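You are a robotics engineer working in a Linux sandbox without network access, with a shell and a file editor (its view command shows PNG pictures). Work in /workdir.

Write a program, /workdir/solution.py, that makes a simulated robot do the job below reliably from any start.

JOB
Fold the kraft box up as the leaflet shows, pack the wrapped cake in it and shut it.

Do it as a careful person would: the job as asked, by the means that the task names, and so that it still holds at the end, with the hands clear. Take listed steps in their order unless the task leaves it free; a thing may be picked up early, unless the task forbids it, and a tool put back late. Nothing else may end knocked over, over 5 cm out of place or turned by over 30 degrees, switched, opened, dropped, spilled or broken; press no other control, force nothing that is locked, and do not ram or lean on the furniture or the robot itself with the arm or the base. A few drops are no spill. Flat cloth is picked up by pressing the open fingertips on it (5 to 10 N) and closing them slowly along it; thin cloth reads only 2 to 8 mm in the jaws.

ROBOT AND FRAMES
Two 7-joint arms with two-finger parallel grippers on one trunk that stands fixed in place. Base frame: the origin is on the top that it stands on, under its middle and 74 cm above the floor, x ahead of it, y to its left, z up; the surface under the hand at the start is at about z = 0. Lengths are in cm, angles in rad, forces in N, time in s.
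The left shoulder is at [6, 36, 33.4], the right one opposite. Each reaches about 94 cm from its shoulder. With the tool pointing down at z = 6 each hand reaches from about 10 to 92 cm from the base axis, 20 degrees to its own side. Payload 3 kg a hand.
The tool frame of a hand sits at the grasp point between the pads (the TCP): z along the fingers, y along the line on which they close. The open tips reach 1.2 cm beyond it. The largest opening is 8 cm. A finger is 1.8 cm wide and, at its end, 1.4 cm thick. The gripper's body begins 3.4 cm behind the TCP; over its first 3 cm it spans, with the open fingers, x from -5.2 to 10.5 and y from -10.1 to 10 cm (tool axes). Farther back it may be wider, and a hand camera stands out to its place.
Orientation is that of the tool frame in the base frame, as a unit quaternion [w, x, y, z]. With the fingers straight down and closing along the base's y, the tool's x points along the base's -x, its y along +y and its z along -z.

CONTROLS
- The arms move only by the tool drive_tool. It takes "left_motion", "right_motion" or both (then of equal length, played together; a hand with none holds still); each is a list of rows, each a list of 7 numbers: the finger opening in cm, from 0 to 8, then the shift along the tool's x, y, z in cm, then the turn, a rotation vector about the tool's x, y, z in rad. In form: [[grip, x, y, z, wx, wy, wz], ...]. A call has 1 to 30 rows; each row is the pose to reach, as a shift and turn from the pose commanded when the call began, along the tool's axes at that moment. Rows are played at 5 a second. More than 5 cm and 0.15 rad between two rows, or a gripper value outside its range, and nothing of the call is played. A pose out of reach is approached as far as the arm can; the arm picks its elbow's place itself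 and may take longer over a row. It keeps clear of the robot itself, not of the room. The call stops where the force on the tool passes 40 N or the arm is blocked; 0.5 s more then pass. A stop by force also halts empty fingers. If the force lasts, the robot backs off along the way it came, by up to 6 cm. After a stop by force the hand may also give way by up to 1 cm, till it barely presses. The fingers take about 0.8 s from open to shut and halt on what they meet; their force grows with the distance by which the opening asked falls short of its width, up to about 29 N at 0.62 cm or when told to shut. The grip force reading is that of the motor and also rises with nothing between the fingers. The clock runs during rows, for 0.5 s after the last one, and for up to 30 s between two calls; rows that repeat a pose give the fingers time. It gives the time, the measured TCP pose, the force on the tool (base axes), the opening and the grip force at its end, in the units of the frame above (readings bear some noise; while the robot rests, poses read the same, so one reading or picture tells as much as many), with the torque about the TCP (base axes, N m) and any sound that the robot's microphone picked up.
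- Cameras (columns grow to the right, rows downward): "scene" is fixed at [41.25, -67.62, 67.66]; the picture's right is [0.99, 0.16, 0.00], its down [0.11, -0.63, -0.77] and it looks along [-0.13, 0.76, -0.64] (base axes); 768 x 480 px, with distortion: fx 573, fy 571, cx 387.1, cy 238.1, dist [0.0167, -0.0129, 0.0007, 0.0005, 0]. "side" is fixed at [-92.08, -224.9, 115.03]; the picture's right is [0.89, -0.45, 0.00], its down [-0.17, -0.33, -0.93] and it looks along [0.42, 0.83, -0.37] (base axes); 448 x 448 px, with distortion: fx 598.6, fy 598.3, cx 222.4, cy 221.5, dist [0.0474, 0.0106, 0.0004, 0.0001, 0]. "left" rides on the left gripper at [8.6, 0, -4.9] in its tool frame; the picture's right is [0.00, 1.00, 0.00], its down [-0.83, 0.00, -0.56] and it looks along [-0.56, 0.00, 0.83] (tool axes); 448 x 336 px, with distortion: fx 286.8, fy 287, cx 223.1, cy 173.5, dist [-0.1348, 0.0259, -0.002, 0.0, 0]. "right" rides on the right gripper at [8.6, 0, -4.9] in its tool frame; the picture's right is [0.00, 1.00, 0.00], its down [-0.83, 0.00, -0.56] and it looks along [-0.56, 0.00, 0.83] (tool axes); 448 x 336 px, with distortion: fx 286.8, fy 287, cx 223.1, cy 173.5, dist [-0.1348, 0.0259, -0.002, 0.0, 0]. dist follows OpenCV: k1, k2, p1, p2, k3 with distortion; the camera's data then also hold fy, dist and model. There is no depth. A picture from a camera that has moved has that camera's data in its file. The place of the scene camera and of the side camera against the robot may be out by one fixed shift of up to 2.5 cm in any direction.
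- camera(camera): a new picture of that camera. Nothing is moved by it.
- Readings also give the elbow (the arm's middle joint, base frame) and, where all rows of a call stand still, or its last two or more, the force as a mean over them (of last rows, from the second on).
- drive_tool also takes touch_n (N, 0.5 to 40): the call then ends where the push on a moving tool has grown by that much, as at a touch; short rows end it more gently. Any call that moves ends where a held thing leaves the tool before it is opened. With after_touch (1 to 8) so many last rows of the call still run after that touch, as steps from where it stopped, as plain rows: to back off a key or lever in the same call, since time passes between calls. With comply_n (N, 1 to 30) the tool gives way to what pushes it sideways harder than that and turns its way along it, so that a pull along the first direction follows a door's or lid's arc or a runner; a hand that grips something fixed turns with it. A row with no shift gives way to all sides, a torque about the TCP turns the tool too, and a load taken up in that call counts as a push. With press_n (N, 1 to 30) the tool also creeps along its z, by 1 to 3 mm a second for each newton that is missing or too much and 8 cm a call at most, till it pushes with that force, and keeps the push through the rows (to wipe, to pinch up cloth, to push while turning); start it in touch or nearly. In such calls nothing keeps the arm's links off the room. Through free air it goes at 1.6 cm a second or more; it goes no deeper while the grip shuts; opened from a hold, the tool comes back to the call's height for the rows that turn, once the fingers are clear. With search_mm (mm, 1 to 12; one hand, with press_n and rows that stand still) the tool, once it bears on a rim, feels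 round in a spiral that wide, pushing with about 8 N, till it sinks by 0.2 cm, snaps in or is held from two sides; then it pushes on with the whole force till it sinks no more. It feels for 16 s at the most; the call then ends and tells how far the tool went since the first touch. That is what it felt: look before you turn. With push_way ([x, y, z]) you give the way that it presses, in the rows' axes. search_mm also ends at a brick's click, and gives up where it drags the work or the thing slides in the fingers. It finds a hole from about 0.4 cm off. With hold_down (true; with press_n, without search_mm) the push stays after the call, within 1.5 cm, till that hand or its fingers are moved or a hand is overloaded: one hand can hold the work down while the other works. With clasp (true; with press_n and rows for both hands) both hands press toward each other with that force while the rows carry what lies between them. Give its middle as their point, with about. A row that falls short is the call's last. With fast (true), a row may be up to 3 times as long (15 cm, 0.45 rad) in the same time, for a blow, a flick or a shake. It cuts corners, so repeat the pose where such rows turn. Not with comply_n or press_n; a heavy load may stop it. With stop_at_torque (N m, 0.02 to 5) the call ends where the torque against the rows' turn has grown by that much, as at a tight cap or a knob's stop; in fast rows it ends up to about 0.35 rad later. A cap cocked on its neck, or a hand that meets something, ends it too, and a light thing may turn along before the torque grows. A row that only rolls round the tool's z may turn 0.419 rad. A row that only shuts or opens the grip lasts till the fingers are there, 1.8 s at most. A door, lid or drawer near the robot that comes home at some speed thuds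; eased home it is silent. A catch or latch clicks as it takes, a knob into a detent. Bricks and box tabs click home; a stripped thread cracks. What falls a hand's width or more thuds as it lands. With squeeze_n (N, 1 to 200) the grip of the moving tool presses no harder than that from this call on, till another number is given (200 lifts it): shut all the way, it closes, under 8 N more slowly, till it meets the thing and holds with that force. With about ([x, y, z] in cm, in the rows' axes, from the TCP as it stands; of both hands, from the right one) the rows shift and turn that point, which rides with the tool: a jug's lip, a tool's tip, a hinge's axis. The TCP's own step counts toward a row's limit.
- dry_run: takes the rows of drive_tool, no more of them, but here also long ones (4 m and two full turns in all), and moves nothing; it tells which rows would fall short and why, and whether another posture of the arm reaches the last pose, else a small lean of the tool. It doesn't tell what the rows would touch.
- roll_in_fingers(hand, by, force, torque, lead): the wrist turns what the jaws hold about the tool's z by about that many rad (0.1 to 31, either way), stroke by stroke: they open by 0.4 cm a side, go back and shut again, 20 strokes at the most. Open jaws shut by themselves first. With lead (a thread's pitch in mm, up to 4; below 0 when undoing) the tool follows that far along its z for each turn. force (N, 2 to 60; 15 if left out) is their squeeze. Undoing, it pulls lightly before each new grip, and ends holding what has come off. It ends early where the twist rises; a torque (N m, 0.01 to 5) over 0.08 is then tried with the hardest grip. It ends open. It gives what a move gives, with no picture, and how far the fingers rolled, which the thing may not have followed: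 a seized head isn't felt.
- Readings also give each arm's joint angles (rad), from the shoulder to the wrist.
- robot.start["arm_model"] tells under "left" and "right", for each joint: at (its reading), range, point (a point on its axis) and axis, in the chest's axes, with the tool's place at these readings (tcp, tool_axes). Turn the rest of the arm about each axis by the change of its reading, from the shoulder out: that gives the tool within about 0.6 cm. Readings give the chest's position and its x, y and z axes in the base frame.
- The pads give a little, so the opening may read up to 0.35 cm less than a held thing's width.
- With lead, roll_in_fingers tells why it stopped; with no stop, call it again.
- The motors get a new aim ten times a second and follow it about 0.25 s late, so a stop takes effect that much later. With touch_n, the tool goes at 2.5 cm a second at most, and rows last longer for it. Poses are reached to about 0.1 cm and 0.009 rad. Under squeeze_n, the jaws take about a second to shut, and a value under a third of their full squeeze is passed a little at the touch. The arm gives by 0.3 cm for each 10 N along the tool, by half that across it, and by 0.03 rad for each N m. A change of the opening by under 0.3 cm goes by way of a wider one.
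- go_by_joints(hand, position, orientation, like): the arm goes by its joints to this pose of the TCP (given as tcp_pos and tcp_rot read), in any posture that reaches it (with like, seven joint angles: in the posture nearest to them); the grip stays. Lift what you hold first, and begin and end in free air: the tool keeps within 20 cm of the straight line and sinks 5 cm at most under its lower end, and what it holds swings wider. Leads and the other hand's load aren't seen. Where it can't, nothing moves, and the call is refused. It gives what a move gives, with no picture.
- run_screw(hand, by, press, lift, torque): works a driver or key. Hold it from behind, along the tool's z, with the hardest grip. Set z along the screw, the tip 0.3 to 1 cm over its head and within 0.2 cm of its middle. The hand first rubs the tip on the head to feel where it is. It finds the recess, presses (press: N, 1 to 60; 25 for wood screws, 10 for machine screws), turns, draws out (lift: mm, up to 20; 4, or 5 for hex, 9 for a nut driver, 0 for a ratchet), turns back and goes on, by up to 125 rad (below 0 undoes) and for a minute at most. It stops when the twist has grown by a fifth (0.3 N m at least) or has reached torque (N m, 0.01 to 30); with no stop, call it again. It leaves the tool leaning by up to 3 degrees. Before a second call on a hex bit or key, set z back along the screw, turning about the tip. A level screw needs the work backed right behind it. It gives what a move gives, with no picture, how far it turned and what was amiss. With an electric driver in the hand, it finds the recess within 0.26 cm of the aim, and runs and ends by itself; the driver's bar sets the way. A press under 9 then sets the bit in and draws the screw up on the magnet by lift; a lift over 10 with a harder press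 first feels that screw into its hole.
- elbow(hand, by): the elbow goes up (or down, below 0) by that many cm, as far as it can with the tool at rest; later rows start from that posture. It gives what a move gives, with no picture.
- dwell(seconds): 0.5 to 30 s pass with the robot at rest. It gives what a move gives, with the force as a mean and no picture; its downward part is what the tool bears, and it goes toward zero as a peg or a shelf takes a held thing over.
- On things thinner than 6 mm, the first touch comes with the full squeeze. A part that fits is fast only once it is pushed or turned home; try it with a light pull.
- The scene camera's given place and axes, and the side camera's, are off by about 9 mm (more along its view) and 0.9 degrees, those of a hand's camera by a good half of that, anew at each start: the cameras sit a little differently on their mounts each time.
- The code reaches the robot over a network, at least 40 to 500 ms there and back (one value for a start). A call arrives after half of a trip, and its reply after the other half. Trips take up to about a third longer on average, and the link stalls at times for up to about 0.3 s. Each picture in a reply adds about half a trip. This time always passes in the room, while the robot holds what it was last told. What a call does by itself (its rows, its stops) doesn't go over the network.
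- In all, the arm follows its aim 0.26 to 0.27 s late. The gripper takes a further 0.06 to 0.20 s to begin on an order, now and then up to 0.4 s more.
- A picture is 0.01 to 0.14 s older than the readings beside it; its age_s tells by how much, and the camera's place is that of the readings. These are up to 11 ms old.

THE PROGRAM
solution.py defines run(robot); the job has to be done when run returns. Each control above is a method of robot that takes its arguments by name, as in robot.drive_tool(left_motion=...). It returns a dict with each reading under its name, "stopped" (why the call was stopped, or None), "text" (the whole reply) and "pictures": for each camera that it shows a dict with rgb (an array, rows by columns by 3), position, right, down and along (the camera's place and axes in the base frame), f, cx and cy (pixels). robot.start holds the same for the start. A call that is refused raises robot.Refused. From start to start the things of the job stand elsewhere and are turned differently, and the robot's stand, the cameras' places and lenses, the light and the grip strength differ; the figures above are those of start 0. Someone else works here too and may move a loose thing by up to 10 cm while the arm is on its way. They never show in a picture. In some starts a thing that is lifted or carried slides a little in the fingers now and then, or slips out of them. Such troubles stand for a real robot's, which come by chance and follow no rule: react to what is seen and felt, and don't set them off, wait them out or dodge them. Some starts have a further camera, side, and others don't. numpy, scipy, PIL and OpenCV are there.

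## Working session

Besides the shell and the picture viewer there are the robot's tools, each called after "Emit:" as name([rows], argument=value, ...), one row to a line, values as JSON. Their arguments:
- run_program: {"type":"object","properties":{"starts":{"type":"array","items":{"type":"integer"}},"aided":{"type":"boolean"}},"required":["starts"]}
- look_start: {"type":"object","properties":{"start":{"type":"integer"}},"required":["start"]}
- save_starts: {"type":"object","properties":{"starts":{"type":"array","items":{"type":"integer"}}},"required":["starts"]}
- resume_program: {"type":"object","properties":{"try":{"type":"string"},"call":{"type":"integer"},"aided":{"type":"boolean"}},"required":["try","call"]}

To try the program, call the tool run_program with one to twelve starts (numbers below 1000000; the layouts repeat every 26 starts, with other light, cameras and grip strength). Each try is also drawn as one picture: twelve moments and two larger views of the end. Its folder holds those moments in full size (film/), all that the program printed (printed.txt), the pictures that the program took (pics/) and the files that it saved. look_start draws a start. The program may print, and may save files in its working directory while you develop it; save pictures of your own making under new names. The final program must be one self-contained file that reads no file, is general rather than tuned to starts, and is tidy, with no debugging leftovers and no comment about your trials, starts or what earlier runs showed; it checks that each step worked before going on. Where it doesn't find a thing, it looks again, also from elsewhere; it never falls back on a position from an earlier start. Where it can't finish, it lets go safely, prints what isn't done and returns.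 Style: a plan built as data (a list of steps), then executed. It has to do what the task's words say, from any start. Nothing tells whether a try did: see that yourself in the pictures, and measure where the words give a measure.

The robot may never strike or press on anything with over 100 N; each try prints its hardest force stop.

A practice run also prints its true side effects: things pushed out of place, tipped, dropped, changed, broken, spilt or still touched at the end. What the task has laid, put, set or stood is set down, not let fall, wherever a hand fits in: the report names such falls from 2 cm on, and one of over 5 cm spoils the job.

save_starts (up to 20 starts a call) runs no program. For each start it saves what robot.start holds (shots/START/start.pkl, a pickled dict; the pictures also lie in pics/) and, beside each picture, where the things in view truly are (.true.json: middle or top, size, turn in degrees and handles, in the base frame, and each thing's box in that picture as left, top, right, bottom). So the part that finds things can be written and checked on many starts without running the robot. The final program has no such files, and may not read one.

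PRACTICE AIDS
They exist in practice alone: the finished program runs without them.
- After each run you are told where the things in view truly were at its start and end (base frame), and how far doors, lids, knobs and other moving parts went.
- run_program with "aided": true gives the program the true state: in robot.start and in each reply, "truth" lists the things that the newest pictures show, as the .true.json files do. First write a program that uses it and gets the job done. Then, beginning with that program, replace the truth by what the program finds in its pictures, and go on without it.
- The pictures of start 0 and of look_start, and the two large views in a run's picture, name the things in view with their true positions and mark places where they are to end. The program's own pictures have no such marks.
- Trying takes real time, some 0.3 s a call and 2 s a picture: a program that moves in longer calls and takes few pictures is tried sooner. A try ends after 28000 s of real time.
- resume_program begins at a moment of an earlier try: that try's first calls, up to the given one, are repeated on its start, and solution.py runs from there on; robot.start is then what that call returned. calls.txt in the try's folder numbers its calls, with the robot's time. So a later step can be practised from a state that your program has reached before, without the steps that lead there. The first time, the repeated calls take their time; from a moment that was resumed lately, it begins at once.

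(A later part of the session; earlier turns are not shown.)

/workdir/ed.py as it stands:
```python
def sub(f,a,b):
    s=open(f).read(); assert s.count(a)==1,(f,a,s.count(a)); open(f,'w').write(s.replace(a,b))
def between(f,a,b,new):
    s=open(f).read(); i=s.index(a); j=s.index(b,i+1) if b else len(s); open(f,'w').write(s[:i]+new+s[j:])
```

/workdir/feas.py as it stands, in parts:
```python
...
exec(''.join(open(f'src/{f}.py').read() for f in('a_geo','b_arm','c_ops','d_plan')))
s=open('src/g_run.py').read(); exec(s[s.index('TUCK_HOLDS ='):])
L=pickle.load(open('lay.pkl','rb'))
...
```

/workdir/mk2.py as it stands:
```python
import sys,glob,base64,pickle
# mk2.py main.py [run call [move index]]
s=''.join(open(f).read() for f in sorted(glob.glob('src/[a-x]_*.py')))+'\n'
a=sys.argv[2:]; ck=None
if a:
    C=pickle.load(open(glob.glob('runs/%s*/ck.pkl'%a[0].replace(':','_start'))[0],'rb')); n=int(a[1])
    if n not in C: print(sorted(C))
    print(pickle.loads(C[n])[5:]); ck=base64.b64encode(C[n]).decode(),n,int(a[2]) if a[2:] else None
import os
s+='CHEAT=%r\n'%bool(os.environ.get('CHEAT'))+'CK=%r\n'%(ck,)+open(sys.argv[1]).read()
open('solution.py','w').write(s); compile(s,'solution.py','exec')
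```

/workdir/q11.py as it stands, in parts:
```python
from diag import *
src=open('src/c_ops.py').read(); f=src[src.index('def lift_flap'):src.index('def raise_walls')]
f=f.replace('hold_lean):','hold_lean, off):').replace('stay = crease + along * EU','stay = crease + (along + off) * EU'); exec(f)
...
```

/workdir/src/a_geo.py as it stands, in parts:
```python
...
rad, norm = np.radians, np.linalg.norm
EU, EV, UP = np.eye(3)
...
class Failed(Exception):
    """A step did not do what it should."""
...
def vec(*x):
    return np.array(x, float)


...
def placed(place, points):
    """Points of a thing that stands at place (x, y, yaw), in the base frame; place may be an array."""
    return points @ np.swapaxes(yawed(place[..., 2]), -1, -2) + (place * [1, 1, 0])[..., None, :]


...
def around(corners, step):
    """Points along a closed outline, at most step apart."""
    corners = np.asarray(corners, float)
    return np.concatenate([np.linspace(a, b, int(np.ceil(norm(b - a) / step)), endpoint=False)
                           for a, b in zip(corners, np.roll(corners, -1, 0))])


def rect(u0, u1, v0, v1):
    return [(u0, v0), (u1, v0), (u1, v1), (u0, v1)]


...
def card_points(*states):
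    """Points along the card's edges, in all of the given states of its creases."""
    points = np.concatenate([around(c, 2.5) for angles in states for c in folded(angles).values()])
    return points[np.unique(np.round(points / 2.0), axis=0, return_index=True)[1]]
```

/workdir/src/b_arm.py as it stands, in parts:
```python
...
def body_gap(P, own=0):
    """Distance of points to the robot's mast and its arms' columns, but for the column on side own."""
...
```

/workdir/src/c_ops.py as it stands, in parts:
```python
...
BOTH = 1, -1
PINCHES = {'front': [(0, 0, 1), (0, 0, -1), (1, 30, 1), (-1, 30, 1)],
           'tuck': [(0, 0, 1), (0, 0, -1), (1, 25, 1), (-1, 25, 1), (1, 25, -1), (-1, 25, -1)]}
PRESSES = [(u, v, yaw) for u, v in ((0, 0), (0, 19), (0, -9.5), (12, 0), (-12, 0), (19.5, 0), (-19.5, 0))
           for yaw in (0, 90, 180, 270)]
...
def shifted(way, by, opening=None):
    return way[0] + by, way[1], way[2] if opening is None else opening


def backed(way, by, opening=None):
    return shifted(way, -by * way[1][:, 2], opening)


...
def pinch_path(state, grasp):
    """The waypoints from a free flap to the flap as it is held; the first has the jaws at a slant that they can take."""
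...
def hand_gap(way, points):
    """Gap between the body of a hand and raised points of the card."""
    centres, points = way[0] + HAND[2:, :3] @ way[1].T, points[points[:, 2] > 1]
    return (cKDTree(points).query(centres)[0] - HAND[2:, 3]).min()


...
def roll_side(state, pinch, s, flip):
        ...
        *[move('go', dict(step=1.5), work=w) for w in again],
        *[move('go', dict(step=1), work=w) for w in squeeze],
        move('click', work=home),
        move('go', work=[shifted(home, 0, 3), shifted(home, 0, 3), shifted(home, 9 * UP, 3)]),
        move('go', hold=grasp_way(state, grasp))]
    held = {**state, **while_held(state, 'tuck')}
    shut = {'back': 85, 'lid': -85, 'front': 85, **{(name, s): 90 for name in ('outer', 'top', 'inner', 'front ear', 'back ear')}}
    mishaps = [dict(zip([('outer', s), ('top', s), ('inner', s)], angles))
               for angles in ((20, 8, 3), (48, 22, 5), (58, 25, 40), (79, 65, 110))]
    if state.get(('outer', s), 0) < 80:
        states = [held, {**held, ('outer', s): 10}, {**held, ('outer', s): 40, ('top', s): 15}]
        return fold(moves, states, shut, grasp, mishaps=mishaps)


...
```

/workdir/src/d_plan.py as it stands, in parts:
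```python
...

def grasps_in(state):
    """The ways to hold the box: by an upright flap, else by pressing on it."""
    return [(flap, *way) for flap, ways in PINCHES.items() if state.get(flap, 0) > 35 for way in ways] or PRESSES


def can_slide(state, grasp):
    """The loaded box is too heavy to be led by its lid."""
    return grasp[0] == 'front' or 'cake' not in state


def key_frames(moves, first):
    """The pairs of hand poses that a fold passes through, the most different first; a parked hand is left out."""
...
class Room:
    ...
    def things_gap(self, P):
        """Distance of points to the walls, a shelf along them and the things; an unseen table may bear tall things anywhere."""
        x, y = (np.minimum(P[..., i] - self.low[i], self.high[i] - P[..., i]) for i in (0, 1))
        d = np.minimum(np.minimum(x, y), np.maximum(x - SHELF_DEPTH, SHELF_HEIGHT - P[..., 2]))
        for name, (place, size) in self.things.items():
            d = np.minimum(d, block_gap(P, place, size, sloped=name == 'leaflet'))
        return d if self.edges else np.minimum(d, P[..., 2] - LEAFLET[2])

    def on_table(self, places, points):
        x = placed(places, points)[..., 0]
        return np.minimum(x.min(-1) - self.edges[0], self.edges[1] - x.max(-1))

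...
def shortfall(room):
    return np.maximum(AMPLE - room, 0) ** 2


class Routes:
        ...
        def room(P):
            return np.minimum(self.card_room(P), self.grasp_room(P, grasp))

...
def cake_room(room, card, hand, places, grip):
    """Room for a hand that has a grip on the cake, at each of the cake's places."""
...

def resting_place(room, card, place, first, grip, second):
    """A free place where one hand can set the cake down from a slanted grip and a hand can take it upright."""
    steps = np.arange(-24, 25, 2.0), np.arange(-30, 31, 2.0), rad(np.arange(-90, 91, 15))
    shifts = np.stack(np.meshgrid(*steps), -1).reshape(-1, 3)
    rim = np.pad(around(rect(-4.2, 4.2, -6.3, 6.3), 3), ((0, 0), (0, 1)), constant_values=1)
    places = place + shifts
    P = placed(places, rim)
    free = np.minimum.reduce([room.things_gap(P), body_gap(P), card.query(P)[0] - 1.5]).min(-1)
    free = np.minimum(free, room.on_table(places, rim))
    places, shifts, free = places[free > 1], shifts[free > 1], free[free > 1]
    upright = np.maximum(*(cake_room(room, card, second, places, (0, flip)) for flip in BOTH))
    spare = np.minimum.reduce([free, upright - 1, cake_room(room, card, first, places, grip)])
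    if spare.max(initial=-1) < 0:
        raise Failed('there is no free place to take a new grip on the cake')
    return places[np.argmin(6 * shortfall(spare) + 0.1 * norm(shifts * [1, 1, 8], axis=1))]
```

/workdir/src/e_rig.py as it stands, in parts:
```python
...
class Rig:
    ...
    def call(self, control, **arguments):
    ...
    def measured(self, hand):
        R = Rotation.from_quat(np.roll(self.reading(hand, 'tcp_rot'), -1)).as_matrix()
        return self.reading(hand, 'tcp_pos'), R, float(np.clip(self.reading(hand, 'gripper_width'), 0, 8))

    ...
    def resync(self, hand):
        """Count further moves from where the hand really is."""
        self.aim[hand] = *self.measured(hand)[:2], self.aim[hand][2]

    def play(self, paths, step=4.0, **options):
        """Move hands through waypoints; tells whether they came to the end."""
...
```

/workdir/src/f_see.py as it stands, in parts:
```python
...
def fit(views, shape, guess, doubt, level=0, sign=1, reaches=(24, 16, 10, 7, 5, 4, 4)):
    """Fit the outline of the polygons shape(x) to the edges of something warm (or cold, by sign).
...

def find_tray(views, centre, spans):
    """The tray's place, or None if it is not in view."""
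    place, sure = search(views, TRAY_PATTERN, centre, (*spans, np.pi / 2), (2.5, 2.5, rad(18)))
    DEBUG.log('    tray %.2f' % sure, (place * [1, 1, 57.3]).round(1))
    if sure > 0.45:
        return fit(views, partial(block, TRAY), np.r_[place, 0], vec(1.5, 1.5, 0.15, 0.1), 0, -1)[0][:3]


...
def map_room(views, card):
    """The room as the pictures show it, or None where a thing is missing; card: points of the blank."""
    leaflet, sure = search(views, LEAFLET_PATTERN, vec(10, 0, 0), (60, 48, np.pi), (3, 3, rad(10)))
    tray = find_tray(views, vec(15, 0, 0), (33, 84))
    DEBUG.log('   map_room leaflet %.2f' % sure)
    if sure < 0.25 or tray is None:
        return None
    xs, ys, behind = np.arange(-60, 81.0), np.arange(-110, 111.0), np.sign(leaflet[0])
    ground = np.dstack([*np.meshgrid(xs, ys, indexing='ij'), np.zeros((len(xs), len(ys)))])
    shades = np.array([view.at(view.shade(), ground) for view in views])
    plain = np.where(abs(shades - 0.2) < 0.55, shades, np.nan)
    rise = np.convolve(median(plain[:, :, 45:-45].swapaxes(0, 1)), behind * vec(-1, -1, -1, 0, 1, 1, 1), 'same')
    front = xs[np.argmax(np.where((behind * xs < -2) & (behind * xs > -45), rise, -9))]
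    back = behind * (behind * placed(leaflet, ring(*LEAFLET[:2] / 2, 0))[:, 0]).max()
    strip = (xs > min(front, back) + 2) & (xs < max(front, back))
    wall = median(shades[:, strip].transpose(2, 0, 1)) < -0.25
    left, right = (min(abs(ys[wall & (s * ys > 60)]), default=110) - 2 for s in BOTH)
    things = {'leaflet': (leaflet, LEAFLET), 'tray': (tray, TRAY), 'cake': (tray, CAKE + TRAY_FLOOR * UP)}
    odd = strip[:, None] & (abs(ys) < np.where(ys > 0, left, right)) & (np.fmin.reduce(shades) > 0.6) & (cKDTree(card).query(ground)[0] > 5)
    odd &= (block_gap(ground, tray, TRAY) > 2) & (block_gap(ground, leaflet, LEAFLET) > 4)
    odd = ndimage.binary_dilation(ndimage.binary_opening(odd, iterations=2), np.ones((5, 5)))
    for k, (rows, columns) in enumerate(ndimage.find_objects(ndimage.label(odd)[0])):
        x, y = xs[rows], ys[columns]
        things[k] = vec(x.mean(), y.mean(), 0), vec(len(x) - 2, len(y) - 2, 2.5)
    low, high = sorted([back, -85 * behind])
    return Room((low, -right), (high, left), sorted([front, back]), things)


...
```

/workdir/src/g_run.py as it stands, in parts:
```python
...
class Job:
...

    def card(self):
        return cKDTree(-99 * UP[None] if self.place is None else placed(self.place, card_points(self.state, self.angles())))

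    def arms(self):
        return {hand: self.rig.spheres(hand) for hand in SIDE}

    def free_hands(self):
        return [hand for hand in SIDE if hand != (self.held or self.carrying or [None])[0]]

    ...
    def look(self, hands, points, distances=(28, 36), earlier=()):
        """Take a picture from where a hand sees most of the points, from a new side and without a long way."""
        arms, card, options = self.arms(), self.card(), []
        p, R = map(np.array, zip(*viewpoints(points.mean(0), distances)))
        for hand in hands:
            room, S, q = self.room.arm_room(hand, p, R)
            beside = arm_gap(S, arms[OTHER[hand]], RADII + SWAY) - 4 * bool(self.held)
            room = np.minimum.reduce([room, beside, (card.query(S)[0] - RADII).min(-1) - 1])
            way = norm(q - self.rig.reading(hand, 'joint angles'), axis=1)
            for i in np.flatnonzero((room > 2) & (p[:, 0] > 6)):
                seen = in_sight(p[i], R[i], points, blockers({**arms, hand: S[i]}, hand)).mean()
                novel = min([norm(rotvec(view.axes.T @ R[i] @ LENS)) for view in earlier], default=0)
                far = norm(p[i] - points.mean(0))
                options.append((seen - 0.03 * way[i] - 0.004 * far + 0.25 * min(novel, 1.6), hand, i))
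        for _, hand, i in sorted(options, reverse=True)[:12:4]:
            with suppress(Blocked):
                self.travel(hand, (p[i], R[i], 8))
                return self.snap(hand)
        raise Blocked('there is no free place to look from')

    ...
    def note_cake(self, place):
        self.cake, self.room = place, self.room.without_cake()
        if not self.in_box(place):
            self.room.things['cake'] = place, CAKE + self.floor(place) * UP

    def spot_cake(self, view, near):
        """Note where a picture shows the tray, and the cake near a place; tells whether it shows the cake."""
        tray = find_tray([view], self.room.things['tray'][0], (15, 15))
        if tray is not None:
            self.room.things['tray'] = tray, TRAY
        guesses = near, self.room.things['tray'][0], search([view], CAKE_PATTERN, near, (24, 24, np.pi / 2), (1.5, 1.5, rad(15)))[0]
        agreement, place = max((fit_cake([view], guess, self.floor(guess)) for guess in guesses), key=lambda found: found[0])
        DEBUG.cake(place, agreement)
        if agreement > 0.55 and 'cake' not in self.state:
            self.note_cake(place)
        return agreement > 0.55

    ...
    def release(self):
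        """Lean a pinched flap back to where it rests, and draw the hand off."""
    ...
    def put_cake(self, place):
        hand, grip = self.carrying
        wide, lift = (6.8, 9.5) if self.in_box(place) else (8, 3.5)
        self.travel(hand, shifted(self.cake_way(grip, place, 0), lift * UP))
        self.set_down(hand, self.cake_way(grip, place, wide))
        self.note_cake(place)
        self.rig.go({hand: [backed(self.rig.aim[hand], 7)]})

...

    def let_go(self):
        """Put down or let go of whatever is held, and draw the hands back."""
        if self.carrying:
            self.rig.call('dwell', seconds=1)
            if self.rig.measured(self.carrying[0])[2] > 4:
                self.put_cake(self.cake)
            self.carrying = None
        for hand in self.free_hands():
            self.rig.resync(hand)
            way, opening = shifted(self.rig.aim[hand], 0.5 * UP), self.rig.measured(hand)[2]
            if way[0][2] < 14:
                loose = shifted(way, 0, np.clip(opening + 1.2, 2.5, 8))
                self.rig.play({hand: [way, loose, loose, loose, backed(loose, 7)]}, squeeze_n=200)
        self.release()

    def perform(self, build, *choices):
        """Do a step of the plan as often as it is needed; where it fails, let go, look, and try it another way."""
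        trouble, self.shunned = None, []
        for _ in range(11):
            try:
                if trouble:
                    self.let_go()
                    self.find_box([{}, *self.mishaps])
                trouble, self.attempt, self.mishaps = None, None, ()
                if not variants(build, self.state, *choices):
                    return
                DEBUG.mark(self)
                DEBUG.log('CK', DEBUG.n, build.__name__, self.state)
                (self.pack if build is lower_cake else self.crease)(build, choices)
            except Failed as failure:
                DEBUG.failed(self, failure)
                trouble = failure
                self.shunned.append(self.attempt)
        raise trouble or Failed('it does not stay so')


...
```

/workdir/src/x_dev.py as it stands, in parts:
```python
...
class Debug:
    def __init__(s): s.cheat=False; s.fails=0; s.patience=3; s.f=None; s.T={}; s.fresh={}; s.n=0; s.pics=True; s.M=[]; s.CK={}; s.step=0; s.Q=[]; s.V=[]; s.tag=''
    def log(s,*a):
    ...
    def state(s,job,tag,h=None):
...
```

```bash
cd /workdir && cat > /tmp/e3.py <<'EOF'
from ed import *
between('src/d_plan.py','def grasps_in(state):','def can_slide(','''def grasps_in(state):
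    """The ways to hold the box: by an upright flap that a hand can get at, else by pressing on it."""
    found = []
    for flap, ways in PINCHES.items():
        if state.get(flap, 0) > 35:
            points = card_points(state)
            found += [(flap, *way) for way in ways if hand_gap(pinch_path(state, (flap, *way))[0], points) > 0]
    return found or PRESSES


''')
between('src/d_plan.py','def resting_place(',None,'''def resting_place(room, card, place, first, grip, second):
    """A free place on the way to the box where one hand can set the cake down from a slanted grip and a hand can take it upright."""
    steps = np.arange(-30, 61, 2.5), np.arange(-80, 81, 2.5), place[2] + rad(np.arange(-180, 180, 20))
    places = np.stack(np.meshgrid(*steps), -1).reshape(-1, 3)
    rim = np.pad(around(rect(-4.2, 4.2, -6.3, 6.3), 4.2), ((0, 0), (0, 1)), constant_values=1)
    places = places[room.on_table(places, rim) > 2]
    P = placed(places, rim)
    free = np.minimum.reduce([room.things_gap(P), body_gap(P), card.query(P)[0] - 1.5]).min(-1)
    places, free = places[free > 1], free[free > 1]
    upright = np.maximum(*(cake_room(room, card, second, places, (0, flip)) for flip in BOTH))
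    spare = np.minimum.reduce([free, upright - 1, cake_room(room, card, first, places, grip)])
    if spare.max(initial=-1) < 0:
        raise Failed('there is no free place to take a new grip on the cake')
    way = norm((places - place) * [1, 1, 8], axis=1) + 0.6 * card.query(places * [1, 1, 0])[0]
    return places[np.argmin(6 * shortfall(spare) + 0.1 * way)]
''')
between('src/g_run.py','    def let_go(self):','    def perform(','''    def withdraw(self, hand):
        """Loosen the fingers and draw a hand off the card: backward, and upward where that is not enough."""
        card = self.card(*self.mishaps)
        for lift in (0, 6, 0, 6):
            self.rig.resync(hand)
            way = shifted(self.rig.measured(hand), 0.5 * UP)
            if way[0][2] > 7.5 and card.query(way[0])[0] > 4.5:
                return
            loose = shifted(way, 0, np.clip(way[2] + 1.2, 2.5, 8))
            self.rig.play({hand: [way, loose, loose, loose, backed(shifted(loose, lift * UP), 6 - lift)]}, squeeze_n=200)

    def let_go(self):
        """Put down or let go of whatever is held, and draw the hands back."""
        if self.carrying:
            self.rig.call('dwell', seconds=1)
            p, _, opening = self.rig.measured(self.carrying[0])
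            if opening > 4:
                self.put_cake(self.cake)
            else:
                self.note_cake(vec(*p[:2], 0))
            self.carrying = None
        for hand in self.free_hands():
            self.withdraw(hand)
        self.release()

''')
between('src/g_run.py','    def card(self):','    def arms(self):','''    def card(self, *changes):
        """Points on the card as it is, and as it may be."""
        points = card_points(self.state, *map(self.angles, [{}, *changes]))
        return cKDTree(-99 * UP[None] if self.place is None else placed(self.place, points))

''')
sub('src/g_run.py',"for i in np.flatnonzero((room > 2) & (p[:, 0] > 6)):","for i in np.flatnonzero(room > 2):")
sub('src/g_run.py',"seen - 0.03 * way[i] - 0.004 * far + 0.25 * min(novel, 1.6), hand, i))","seen - 0.03 * way[i] - 0.004 * far + 0.25 * min(novel, 1.6) - 0.5 * (p[i, 0] < 6), hand, i))")
sub('src/g_run.py',"find_tray([view], self.room.things['tray'][0], (15, 15))","find_tray([view], self.room.things['tray'][0], (15, 15), 0.6)")
sub('src/f_see.py',"def find_tray(views, centre, spans):","def find_tray(views, centre, spans, least):")
sub('src/f_see.py',"    if sure > 0.45:\n        return fit(views, partial(block","    if sure > least:\n        return fit(views, partial(block")
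sub('src/f_see.py',"find_tray(views, vec(15, 0, 0), (33, 84))","find_tray(views, vec(15, 0, 0), (33, 84), 0.45)")
sub('src/c_ops.py',"((20, 8, 3), (48, 22, 5), (58, 25, 40), (79, 65, 110))","((20, 8, 3), (48, 22, 5), (50, 30, 60), (79, 65, 110))")
sub('feas.py',"s=open('src/g_run.py').read(); exec(s[s.index('TUCK_HOLDS ='):])","s=open('src/g_run.py').read(); exec(s[s.index('TUCK_HOLDS ='):])")
EOF
PYTHONPATH=. python3 /tmp/e3.py
(timeout 500 python3 chain.py 7 9 > c9.txt &  timeout 500 python3 chain.py 7 12 > c12.txt; wait); cut -c1-220 c9.txt c12.txt
```

```text
== 9 [18.1  8.8] -59.0
lift_flap  left  [ 18.   9. -59.] spare 2.2 ('tuck', -1, 1, (0, 25, 1, 0)) [] 
lift_flap  right [26. 19. -9.] spare 2.0 ('front', 1, 1, (-30, 40, -1, 0)) [('lt', 14)] 
raise_walls right [ 26.  17. -19.] spare 2.1 ((1, 25, -1), 3.5, 1) [('lt', 4)] 
turn_ear   right [ 26.  17. -59.] spare 2.4 ((1, 25, -1), 'front', 1, 1) [('lt', 9)] 
turn_ear   right [ 24.   5. -59.] spare 2.2 ((1, 25, -1), 'back', -1, -1) [('lt', 10)] 
turn_ear   right [36. 25. 31.] spare 2.2 ((1, 25, -1), 'front', -1, -1) [('lt', 31)] 
turn_ear   right [ 26.  21. -39.] spare 2.1 ((-1, 25, 1), 'back', 1, 1) [('lt', 19), ('lt', 1)] 
roll_side  right [ 30.  23. -89.] spare 1.5 ((-1, 25, 1), 1, 1) [('lt', 11)] 
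roll_side  left  [  30.   19. -139.] spare 2.1 ((0, 0, 1), -1, -1) [('lt', 6), ('rt', 14)] 
lower_cake right [  30.   19. -139.] spare 2.2 (1,) [('rt', 1)] 
fold_wing  right [  28.   15. -149.] spare 1.1 ((-1, 25, 1), 1, -1) [('lf', 5), ('lt', 1)] {'work body3': 1.1, 'work swing': 1.3, 'arms': 1.6, 'work body2': 1.9}
fold_wing  left  [  24.    5. -119.] spare 1.6 ((1, 25, 1), -1, -1) [('lt', 1), ('rf', 11), ('rt', 1)] 
shut_lid   right [  24.    3. -139.] spare 2.4 (1,) [('rt', 1), ('rf', 5)] 
takes 9 cpu 66
== 12 [12.6 15. ] 104.0
lift_flap  left  [ 19.  -1. 104.] spare 0.4 ('front', -1, 1, (30, 40, -1, 0)) [('l-', 13)] {'hold body3': 0.4, 'hold q4': 0.4, 'hold body2': 0.5, 'arms': 1.3}
lift_flap  right [  23.  -19. -166.] spare 0.9 ('tuck', -1, 1, (30, 40, -1, 0)) [('lf', 22)] {'hold body19': 0.9, 'arms': 1.0, 'work things': 1.2, 'work q4': 1.4, 'table': 1.6}
raise_walls left  [  23.   -7. -176.] spare 1.9 ((-1, 25, -1), -3.5, 1) [('rt', 10)] 
turn_ear   left  [  23.   -7. -176.] spare 2.1 ((-1, 25, -1), 'front', -1, -1) [('rt', 1)] 
turn_ear   left  [  23.   -5. -116.] spare 2.2 ((-1, 25, -1), 'back', 1, -1) [('rt', 13)] 
turn_ear   left  [  23.   -5. -116.] spare 2.2 ((1, 25, 1), 'back', -1, 1) [('rt', 1), ('rt', 1)] 
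turn_ear   left  [ 21.  -1. -56.] spare 2.4 ((1, 25, 1), 'front', 1, 1) [('rt', 13)] 
roll_side  right [ 21.  -1. -36.] spare 2.2 ((1, 25, -1), 1, 1) [('rt', 3), ('lt', 3)] 
roll_side  left  [  21.   -1. -146.] spare 2.4 ((-1, 25, -1), -1, -1) [('lt', 7), ('rt', 16)] 
lower_cake left  [  21.   -1. -146.] spare 2.7 (1,) [('rt', 1)] 
fold_wing  left  [  21.    7. -136.] spare 1.6 ((1, 25, 1), -1, -1) [('rf', 9), ('rt', 1)] 
fold_wing  right [ 23.   7. -46.] spare 1.4 ((-1, 25, 1), 1, -1) [('rt', 1), ('rf', 19), ('lt', 1)] 
shut_lid   right [ 23.   7. -86.] spare 2.2 (1,) [('lt', 1), ('lf', 9)] 
takes 11 cpu 65
```

```bash
cd /workdir && sed -i 's/s.patience=3/s.patience=5/' src/x_dev.py && python3 mk2.py t_a.py && (OMP_NUM_THREADS=1 nice -n 19 python3 chain.py 7 24 2 7 10 23 0 1 4 6 14 16 17 19 21 22 25 > chain_all.txt 2>&1 &)
```

```text
(no output)
```

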